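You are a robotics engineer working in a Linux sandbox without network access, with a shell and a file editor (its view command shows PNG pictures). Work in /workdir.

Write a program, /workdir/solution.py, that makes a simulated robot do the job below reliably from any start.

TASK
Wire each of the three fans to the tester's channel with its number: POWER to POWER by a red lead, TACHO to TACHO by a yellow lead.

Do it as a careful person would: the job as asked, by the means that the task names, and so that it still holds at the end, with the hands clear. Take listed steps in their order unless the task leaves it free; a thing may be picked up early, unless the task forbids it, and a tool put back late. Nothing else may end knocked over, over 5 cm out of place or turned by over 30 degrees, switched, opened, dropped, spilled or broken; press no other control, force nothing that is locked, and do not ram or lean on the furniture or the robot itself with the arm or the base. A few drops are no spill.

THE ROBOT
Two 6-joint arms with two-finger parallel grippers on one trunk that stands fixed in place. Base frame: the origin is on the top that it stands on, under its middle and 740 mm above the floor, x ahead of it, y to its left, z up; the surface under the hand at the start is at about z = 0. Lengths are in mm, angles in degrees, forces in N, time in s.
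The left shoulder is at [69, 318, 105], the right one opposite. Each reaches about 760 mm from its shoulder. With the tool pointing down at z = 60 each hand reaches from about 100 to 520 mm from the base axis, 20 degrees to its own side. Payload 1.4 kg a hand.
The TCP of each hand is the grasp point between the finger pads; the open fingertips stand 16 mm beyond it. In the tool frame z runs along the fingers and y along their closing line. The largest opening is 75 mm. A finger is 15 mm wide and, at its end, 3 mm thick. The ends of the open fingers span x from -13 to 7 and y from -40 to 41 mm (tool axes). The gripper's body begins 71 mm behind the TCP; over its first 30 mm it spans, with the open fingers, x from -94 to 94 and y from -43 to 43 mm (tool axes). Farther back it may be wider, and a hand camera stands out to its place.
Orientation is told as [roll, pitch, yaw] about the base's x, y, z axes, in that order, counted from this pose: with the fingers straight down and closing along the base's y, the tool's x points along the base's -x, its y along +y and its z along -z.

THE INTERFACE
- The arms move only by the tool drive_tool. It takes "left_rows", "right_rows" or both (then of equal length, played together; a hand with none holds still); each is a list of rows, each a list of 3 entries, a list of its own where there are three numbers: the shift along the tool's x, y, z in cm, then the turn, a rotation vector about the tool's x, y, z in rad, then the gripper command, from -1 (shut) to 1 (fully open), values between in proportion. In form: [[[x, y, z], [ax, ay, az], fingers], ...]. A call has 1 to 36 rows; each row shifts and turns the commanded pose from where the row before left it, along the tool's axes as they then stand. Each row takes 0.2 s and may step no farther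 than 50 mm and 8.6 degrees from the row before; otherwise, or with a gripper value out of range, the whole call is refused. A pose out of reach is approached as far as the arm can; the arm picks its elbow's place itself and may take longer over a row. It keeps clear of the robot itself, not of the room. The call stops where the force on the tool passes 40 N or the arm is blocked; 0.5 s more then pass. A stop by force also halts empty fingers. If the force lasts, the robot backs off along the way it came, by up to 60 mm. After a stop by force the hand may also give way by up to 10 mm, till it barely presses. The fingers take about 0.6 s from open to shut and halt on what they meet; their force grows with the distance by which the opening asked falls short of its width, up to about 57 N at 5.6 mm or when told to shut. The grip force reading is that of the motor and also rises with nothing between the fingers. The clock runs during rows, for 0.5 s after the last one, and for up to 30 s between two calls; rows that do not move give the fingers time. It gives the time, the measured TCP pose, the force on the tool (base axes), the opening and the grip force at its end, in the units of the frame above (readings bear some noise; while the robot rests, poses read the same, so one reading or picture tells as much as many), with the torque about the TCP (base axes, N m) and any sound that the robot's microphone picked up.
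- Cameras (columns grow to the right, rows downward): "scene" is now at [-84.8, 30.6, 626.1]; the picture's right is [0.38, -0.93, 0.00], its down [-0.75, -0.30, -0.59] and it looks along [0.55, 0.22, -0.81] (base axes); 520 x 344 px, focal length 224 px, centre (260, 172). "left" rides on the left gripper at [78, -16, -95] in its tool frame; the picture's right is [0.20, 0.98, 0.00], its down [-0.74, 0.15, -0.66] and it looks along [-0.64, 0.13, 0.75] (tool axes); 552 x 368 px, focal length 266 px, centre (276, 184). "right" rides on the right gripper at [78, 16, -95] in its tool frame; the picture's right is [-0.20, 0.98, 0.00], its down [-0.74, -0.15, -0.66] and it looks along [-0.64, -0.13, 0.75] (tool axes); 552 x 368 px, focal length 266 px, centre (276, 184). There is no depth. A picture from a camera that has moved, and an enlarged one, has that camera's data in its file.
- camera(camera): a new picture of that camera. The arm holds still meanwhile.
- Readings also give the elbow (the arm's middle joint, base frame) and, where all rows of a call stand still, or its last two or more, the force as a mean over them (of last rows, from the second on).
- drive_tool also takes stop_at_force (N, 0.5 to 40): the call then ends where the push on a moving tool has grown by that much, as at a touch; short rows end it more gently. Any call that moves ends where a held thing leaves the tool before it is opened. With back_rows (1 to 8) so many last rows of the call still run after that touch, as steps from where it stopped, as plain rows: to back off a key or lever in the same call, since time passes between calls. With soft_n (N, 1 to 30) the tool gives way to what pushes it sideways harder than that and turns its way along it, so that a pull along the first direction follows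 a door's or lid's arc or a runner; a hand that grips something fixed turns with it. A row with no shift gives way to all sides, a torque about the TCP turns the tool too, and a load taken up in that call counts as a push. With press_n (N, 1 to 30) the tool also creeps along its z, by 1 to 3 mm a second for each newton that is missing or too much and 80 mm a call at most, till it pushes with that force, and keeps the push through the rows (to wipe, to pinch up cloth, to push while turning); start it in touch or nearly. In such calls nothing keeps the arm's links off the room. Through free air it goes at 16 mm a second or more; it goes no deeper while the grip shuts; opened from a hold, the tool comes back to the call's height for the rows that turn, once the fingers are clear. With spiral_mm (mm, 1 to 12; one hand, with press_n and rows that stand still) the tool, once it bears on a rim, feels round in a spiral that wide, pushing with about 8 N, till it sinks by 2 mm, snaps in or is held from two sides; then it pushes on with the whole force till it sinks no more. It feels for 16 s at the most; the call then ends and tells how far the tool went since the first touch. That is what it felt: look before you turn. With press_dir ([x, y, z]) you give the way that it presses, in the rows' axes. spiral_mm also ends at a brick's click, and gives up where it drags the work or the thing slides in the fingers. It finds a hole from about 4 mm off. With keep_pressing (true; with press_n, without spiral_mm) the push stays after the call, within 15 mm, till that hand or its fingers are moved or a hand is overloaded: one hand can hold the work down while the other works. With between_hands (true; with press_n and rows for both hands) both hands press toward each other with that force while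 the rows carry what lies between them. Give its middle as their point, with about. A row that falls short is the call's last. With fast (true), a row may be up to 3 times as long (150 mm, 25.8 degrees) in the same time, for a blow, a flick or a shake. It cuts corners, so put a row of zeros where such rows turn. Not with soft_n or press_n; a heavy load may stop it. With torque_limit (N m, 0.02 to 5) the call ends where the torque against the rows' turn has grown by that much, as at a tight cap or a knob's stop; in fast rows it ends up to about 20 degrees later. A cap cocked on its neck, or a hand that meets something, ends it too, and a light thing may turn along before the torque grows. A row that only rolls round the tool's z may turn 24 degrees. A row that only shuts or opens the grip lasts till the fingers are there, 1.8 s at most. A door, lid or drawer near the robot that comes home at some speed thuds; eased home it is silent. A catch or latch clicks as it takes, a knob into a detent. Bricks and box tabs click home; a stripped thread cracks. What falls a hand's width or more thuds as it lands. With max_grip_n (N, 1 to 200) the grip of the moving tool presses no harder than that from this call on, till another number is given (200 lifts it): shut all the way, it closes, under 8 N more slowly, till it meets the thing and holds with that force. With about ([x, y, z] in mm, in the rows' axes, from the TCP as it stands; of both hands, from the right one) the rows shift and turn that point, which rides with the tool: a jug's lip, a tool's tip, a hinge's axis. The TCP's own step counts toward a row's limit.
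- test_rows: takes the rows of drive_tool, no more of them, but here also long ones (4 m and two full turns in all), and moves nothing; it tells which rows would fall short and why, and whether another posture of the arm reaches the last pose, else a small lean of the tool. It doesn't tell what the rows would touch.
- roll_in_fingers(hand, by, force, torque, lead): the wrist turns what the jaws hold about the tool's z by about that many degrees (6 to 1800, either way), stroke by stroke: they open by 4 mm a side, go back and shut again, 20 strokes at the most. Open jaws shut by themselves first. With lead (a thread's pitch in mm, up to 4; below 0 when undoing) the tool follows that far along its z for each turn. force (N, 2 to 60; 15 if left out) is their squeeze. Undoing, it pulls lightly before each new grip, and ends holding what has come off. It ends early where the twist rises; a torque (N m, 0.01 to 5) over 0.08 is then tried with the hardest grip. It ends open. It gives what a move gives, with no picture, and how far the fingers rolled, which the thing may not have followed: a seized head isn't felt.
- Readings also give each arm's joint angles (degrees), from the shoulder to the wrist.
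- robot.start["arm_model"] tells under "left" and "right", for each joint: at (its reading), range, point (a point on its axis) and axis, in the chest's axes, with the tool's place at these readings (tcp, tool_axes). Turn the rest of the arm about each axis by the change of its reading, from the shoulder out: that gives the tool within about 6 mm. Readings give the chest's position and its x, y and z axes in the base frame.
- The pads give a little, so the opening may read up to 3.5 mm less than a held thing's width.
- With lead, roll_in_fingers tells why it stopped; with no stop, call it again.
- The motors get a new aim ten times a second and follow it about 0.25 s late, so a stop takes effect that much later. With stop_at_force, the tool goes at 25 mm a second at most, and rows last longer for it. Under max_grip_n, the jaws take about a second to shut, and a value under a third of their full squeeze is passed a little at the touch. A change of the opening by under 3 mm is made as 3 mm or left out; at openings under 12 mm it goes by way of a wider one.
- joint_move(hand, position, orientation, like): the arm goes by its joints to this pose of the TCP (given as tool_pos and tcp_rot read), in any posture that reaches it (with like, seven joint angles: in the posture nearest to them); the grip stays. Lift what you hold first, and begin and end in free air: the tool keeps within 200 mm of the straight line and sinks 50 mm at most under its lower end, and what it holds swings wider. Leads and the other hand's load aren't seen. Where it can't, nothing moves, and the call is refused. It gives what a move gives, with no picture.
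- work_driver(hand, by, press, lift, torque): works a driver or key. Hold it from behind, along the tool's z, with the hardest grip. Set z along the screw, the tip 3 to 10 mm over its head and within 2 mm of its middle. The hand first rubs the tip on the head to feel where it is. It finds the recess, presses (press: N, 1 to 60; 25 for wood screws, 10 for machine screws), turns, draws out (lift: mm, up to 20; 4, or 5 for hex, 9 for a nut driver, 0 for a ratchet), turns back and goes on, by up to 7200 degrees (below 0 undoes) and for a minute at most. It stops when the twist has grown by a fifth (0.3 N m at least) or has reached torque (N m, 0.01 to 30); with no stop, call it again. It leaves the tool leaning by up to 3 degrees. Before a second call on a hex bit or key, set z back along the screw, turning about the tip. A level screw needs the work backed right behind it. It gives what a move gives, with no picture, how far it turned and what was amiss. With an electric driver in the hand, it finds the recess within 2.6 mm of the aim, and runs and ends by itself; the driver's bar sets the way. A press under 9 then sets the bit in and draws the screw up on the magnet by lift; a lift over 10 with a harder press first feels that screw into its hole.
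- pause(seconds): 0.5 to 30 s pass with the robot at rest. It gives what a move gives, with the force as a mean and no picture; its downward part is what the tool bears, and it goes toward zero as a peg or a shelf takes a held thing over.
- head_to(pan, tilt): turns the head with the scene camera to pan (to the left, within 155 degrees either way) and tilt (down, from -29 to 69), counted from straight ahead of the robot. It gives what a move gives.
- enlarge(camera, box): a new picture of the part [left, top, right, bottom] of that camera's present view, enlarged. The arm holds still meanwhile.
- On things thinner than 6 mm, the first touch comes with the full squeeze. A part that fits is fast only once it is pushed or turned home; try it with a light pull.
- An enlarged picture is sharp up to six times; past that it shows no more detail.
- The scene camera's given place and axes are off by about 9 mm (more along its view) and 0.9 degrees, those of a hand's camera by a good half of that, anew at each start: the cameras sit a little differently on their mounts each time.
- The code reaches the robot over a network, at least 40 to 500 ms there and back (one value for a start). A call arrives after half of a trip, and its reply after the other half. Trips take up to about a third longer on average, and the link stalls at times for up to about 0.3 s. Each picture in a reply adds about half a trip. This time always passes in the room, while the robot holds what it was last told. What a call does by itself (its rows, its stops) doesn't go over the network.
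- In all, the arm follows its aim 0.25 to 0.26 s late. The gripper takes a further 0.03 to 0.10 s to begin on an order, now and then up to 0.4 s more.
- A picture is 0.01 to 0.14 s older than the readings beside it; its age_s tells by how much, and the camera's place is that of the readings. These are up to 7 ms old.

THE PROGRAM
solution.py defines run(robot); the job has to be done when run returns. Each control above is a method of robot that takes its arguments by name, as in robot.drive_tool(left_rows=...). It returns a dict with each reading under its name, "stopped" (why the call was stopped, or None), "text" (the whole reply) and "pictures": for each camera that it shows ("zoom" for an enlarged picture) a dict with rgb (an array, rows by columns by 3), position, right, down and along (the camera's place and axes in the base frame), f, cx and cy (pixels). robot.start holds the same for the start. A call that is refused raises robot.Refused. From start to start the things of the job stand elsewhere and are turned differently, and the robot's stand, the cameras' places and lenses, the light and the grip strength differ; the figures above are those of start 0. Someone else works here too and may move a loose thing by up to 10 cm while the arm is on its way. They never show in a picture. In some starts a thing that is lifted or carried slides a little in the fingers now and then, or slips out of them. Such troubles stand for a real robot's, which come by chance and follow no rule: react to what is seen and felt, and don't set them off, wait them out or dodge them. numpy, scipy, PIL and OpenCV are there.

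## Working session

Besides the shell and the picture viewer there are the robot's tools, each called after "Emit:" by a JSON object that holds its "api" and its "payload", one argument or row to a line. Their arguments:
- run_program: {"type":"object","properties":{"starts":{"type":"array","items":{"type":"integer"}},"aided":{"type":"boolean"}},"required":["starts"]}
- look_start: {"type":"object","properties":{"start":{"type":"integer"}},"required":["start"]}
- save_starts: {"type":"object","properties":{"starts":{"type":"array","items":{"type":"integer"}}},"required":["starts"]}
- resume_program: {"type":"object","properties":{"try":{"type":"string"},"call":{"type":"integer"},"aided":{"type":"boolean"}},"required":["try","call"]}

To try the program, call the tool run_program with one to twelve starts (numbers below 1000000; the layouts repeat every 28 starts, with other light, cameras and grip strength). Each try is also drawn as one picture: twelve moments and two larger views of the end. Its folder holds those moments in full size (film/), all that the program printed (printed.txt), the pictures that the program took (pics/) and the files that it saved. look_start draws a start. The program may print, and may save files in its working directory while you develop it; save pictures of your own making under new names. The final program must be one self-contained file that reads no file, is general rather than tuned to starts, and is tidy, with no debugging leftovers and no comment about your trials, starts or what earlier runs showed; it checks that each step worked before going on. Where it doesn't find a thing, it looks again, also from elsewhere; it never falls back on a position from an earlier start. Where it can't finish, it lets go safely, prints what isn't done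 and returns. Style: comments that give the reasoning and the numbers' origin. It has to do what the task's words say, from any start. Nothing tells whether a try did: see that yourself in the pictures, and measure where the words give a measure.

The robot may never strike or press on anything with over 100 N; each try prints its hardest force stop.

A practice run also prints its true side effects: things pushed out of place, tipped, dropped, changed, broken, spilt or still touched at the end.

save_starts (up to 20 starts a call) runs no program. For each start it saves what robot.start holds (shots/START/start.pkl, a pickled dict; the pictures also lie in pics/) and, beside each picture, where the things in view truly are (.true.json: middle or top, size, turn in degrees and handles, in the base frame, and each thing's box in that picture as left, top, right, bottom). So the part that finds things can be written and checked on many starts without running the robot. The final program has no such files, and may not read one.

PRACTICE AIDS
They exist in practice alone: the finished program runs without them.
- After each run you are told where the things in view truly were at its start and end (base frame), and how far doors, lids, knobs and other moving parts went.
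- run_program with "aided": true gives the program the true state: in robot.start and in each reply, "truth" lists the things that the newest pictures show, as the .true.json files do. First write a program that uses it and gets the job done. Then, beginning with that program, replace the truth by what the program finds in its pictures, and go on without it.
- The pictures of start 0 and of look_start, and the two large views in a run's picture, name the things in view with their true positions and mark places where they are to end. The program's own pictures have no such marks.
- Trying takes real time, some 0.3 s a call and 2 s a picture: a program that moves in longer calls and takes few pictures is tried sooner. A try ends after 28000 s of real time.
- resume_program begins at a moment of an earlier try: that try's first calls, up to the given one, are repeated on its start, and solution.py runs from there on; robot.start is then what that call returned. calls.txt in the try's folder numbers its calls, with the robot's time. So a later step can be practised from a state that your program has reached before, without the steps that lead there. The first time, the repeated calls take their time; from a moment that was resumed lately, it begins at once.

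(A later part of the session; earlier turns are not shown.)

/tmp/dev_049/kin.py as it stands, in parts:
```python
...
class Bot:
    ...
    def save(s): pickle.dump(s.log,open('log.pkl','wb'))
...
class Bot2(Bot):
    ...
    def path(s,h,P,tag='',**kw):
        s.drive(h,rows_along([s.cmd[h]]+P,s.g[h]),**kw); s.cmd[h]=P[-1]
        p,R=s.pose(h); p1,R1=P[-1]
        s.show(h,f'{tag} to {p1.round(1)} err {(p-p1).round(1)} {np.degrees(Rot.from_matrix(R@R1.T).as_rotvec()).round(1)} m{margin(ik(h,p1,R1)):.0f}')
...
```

View /workdir/view/b.png

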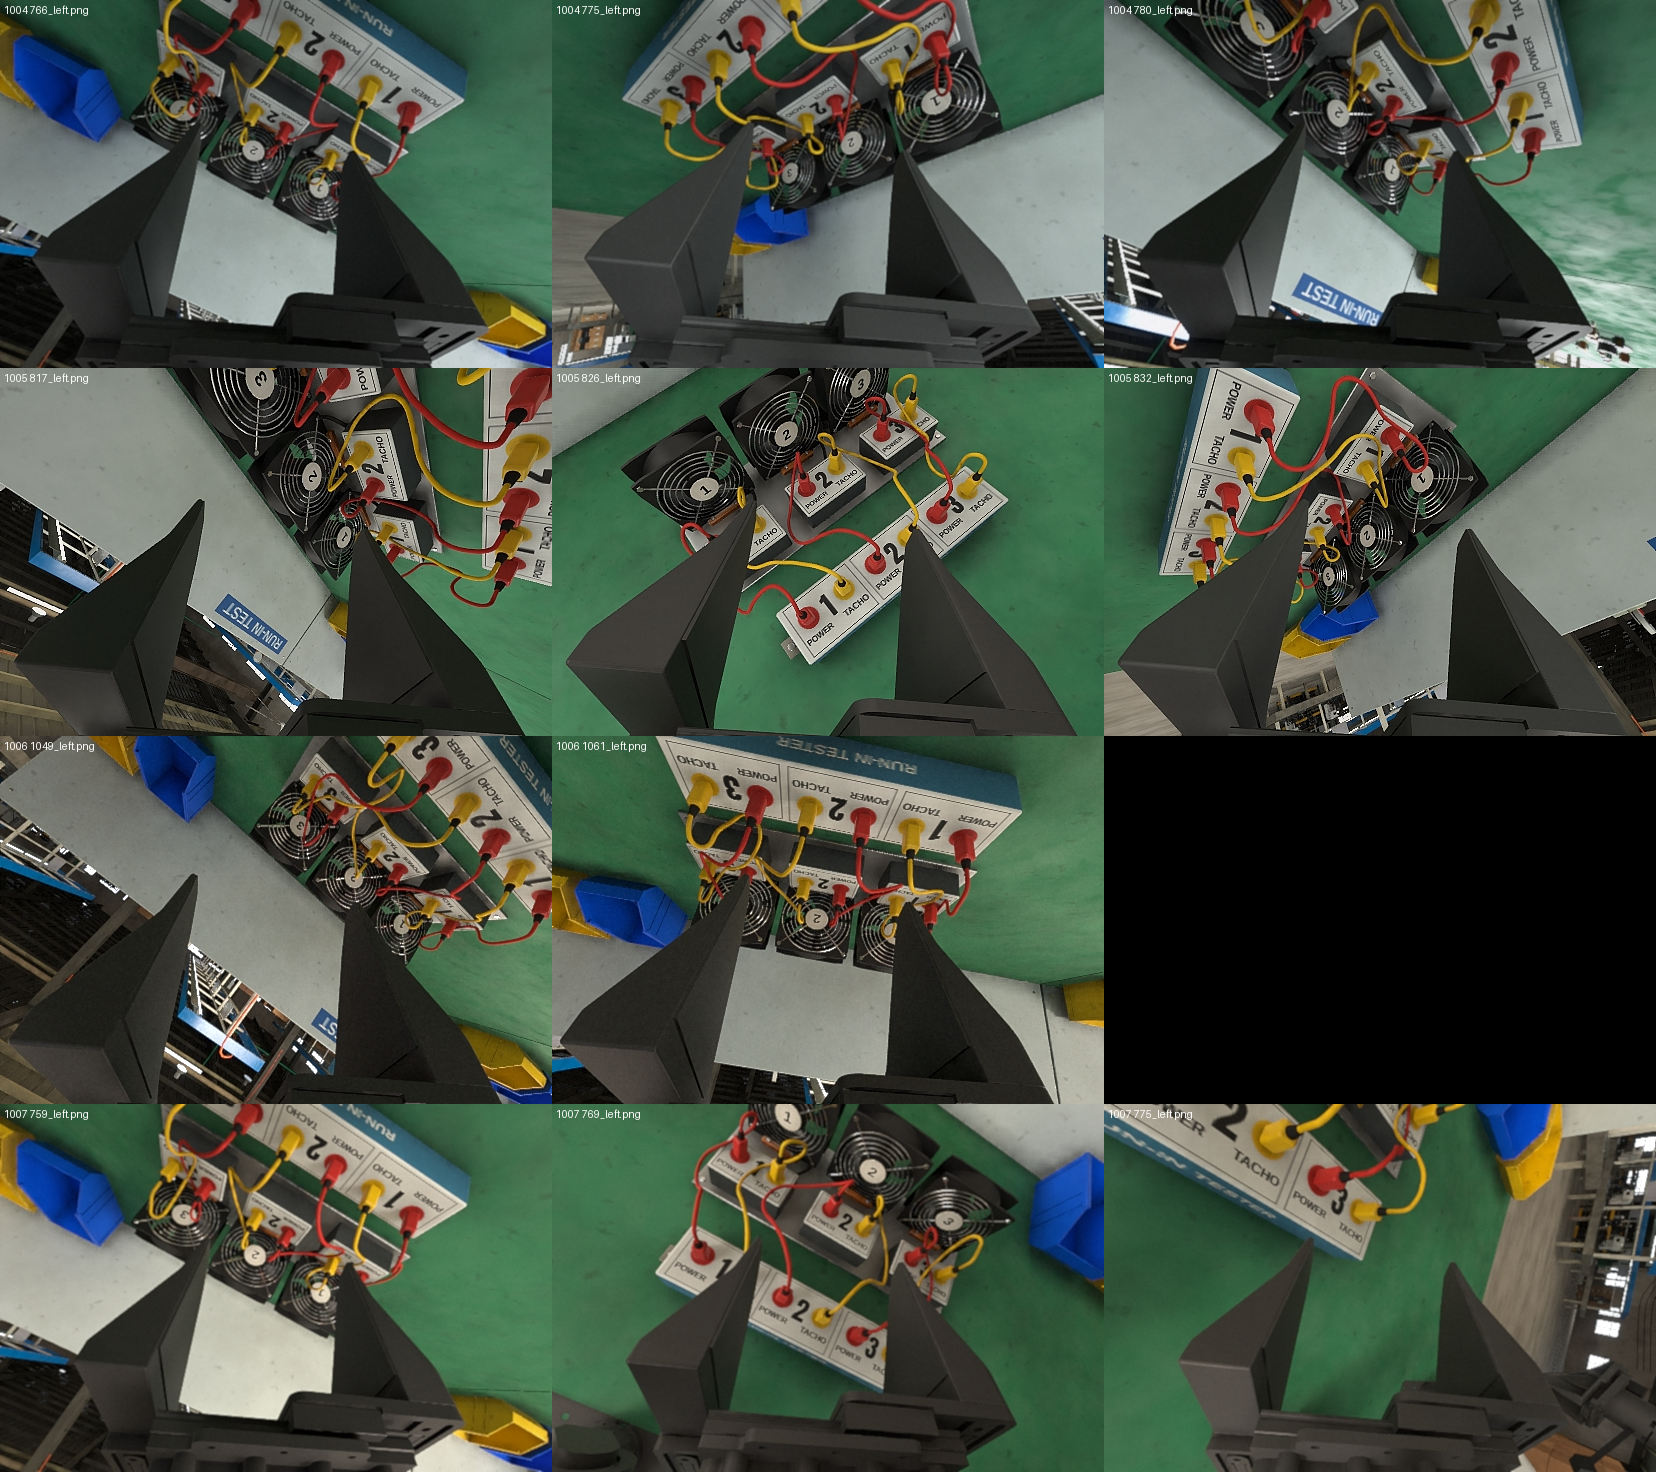

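View /workdir/view/a.png

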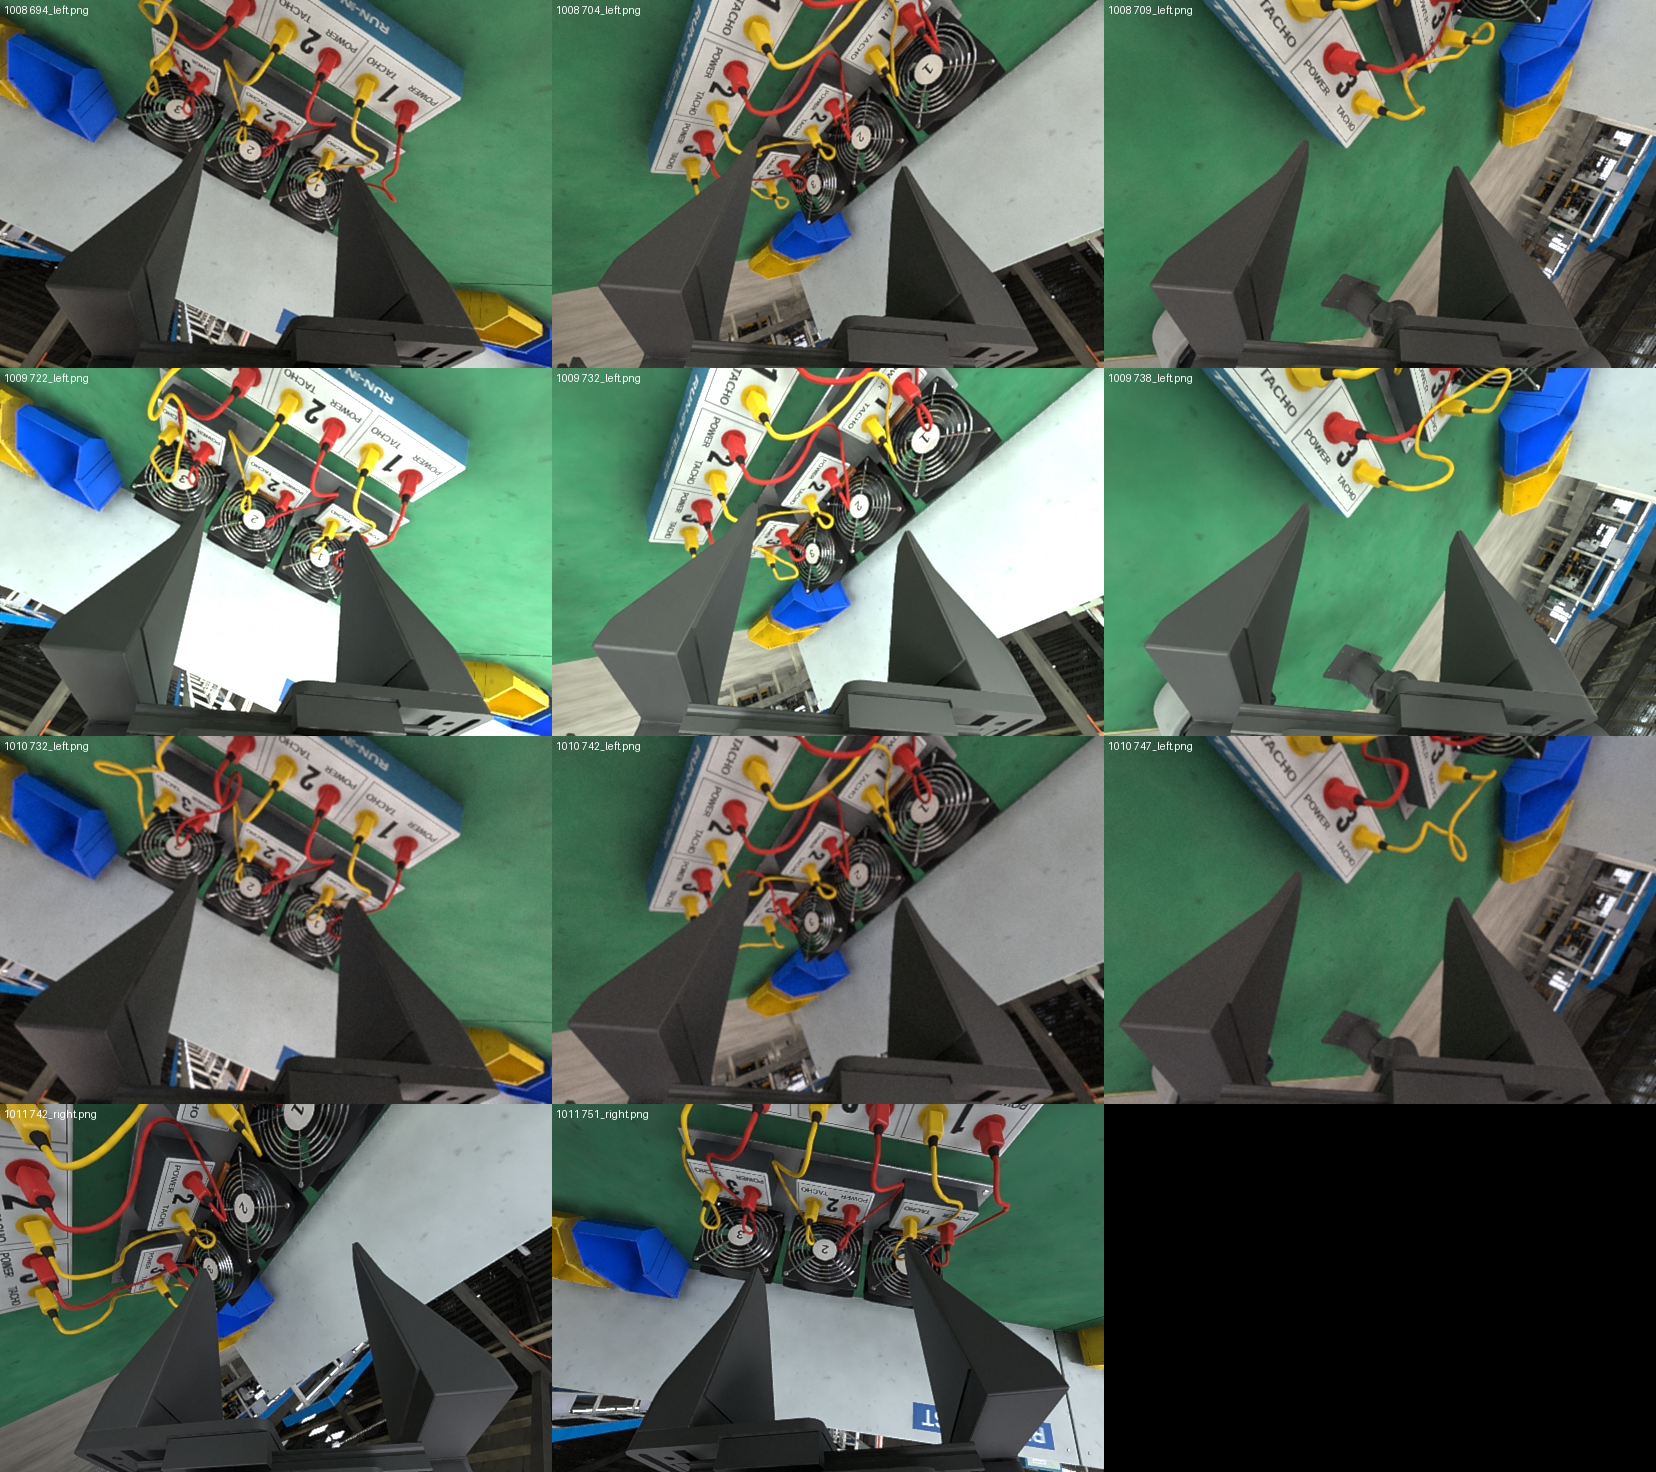

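```bash
cd /workdir; python3 -c "
from PIL import Image
a=Image.open('runs/050_start1006/pics/1049_left.png').crop((230,0,530,230)).resize((900,690),Image.LANCZOS)
b=Image.open('runs/050_start1006/pics/1061_left.png').crop((100,10,400,240)).resize((900,690),Image.LANCZOS)
im=Image.new('RGB',(1800,690)); im.paste(a,(0,0)); im.paste(b,(900,0)); im.save('view/b.png')
"; cat runs/050_start1001/printed.txt; head -5 runs/050_start1001/calls.txt; grep -n -i -E "stop|force" runs/050_start100[67]/calls.txt | head
```

```text
red lead 1: the red plug isn't where it was seen
red lead 1: missed the red plug
red lead 1: the red plug isn't where it was seen
red lead 1: the red plug isn't where it was seen
red lead 1: the red plug isn't where it was seen
red lead 1: the red plug isn't where it was seen
red lead 1: no way to grip the red plug
All twelve plugs have snapped home.
1 0.1 s camera
2 0.3 s camera
3 2.4 s drive_tool
4 4.4 s drive_tool
5 7.8 s drive_tool
```

View /workdir/view/b.png

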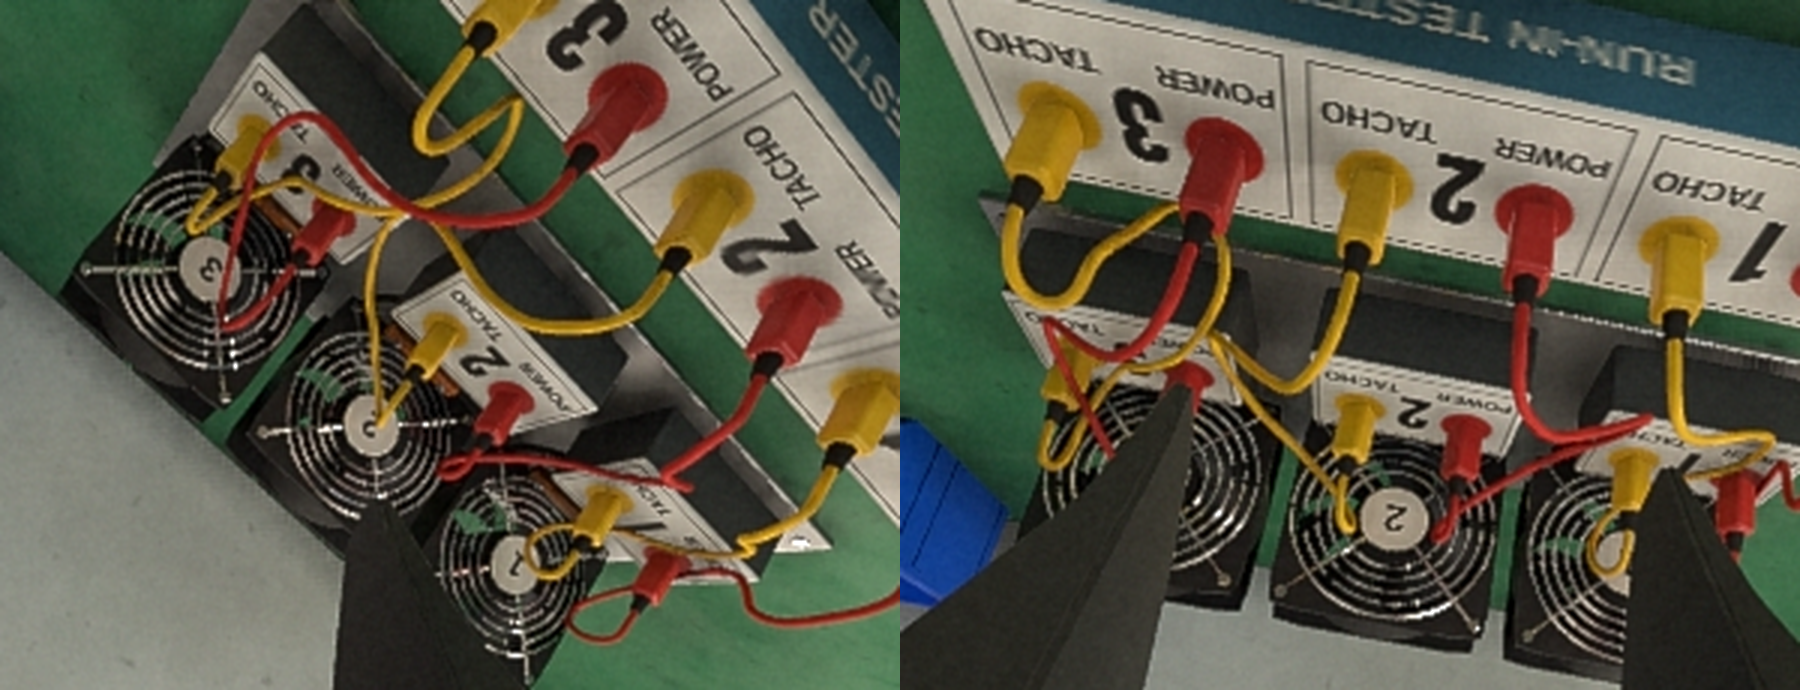

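View /workdir/runs/050_start1001/film.png

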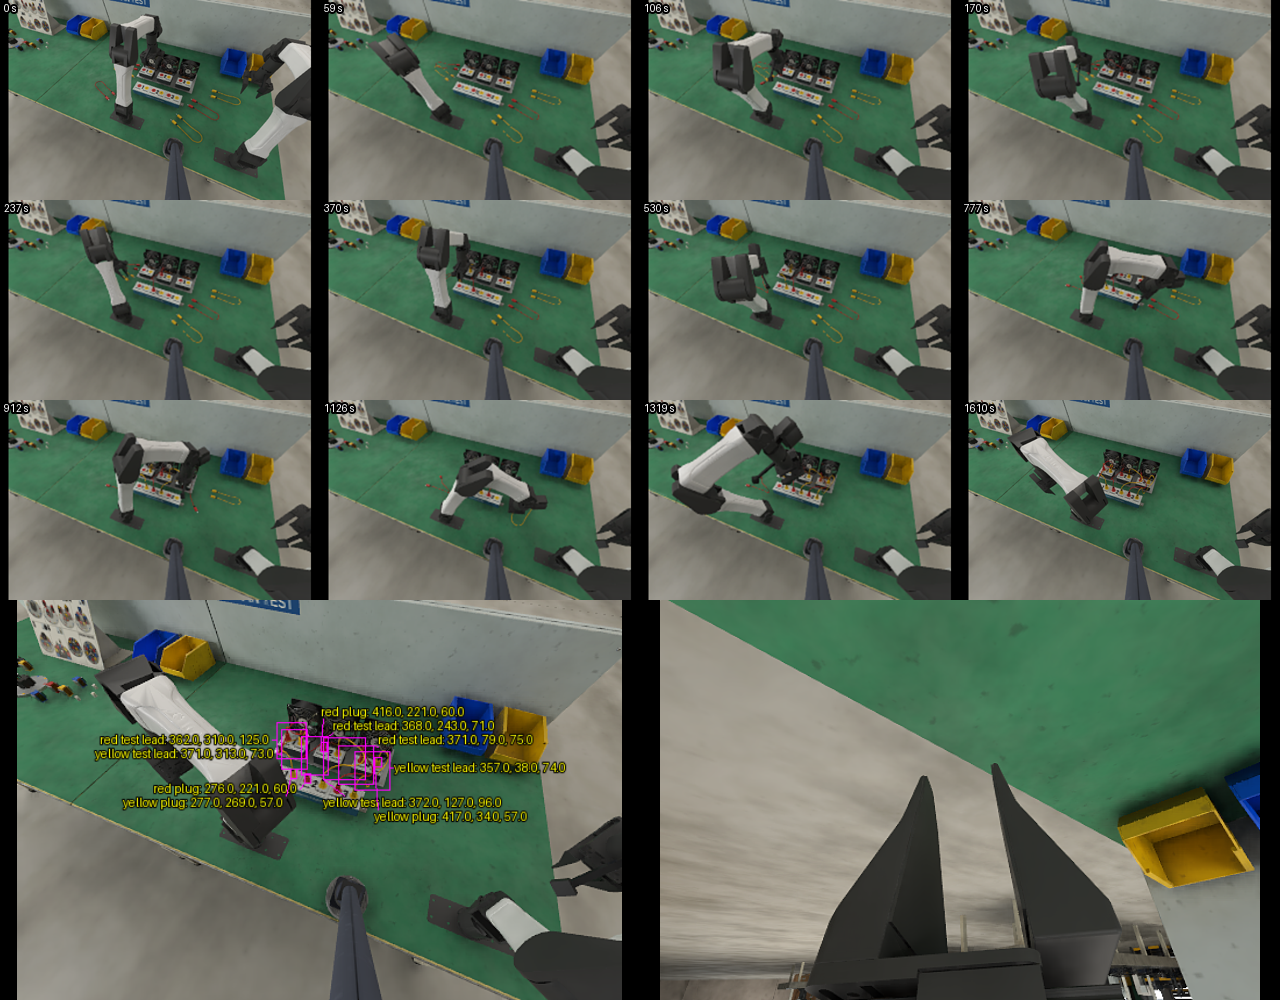

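```bash
cd /workdir; cat > sheet.py <<'EOF'
import sys, glob, os, json
from PIL import Image, ImageDraw
d, lo, hi, cols, sc = sys.argv[1], int(sys.argv[2]), int(sys.argv[3]), int(sys.argv[4]), float(sys.argv[5])
fs = [f for f in sorted(glob.glob(f'runs/{d}/pics/*.png'), key=lambda f: int(os.path.basename(f).split('_')[0])) if lo <= int(os.path.basename(f).split('_')[0]) <= hi]
W, H = int(552 * sc), int(368 * sc)
im = Image.new('RGB', (cols * W, -(-len(fs) // cols) * H)); dr = ImageDraw.Draw(im)
for k, f in enumerate(fs):
    im.paste(Image.open(f).convert('RGB').resize((W, H)), (k % cols * W, k // cols * H))
    dr.text((k % cols * W + 3, k // cols * H + 3), os.path.basename(f)[:-4], fill=(255, 255, 255))
im.save('view/a.png'); print(len(fs), im.size)
EOF
awk '$2>430 && $2<780' runs/050_start1001/calls.txt | sed -n '1p;$p'; python3 sheet.py 050_start1001 240 390 8 0.4
```

```text
230 430.2 s drive_tool
367 777.1 s drive_tool
43 (1760, 882)
```

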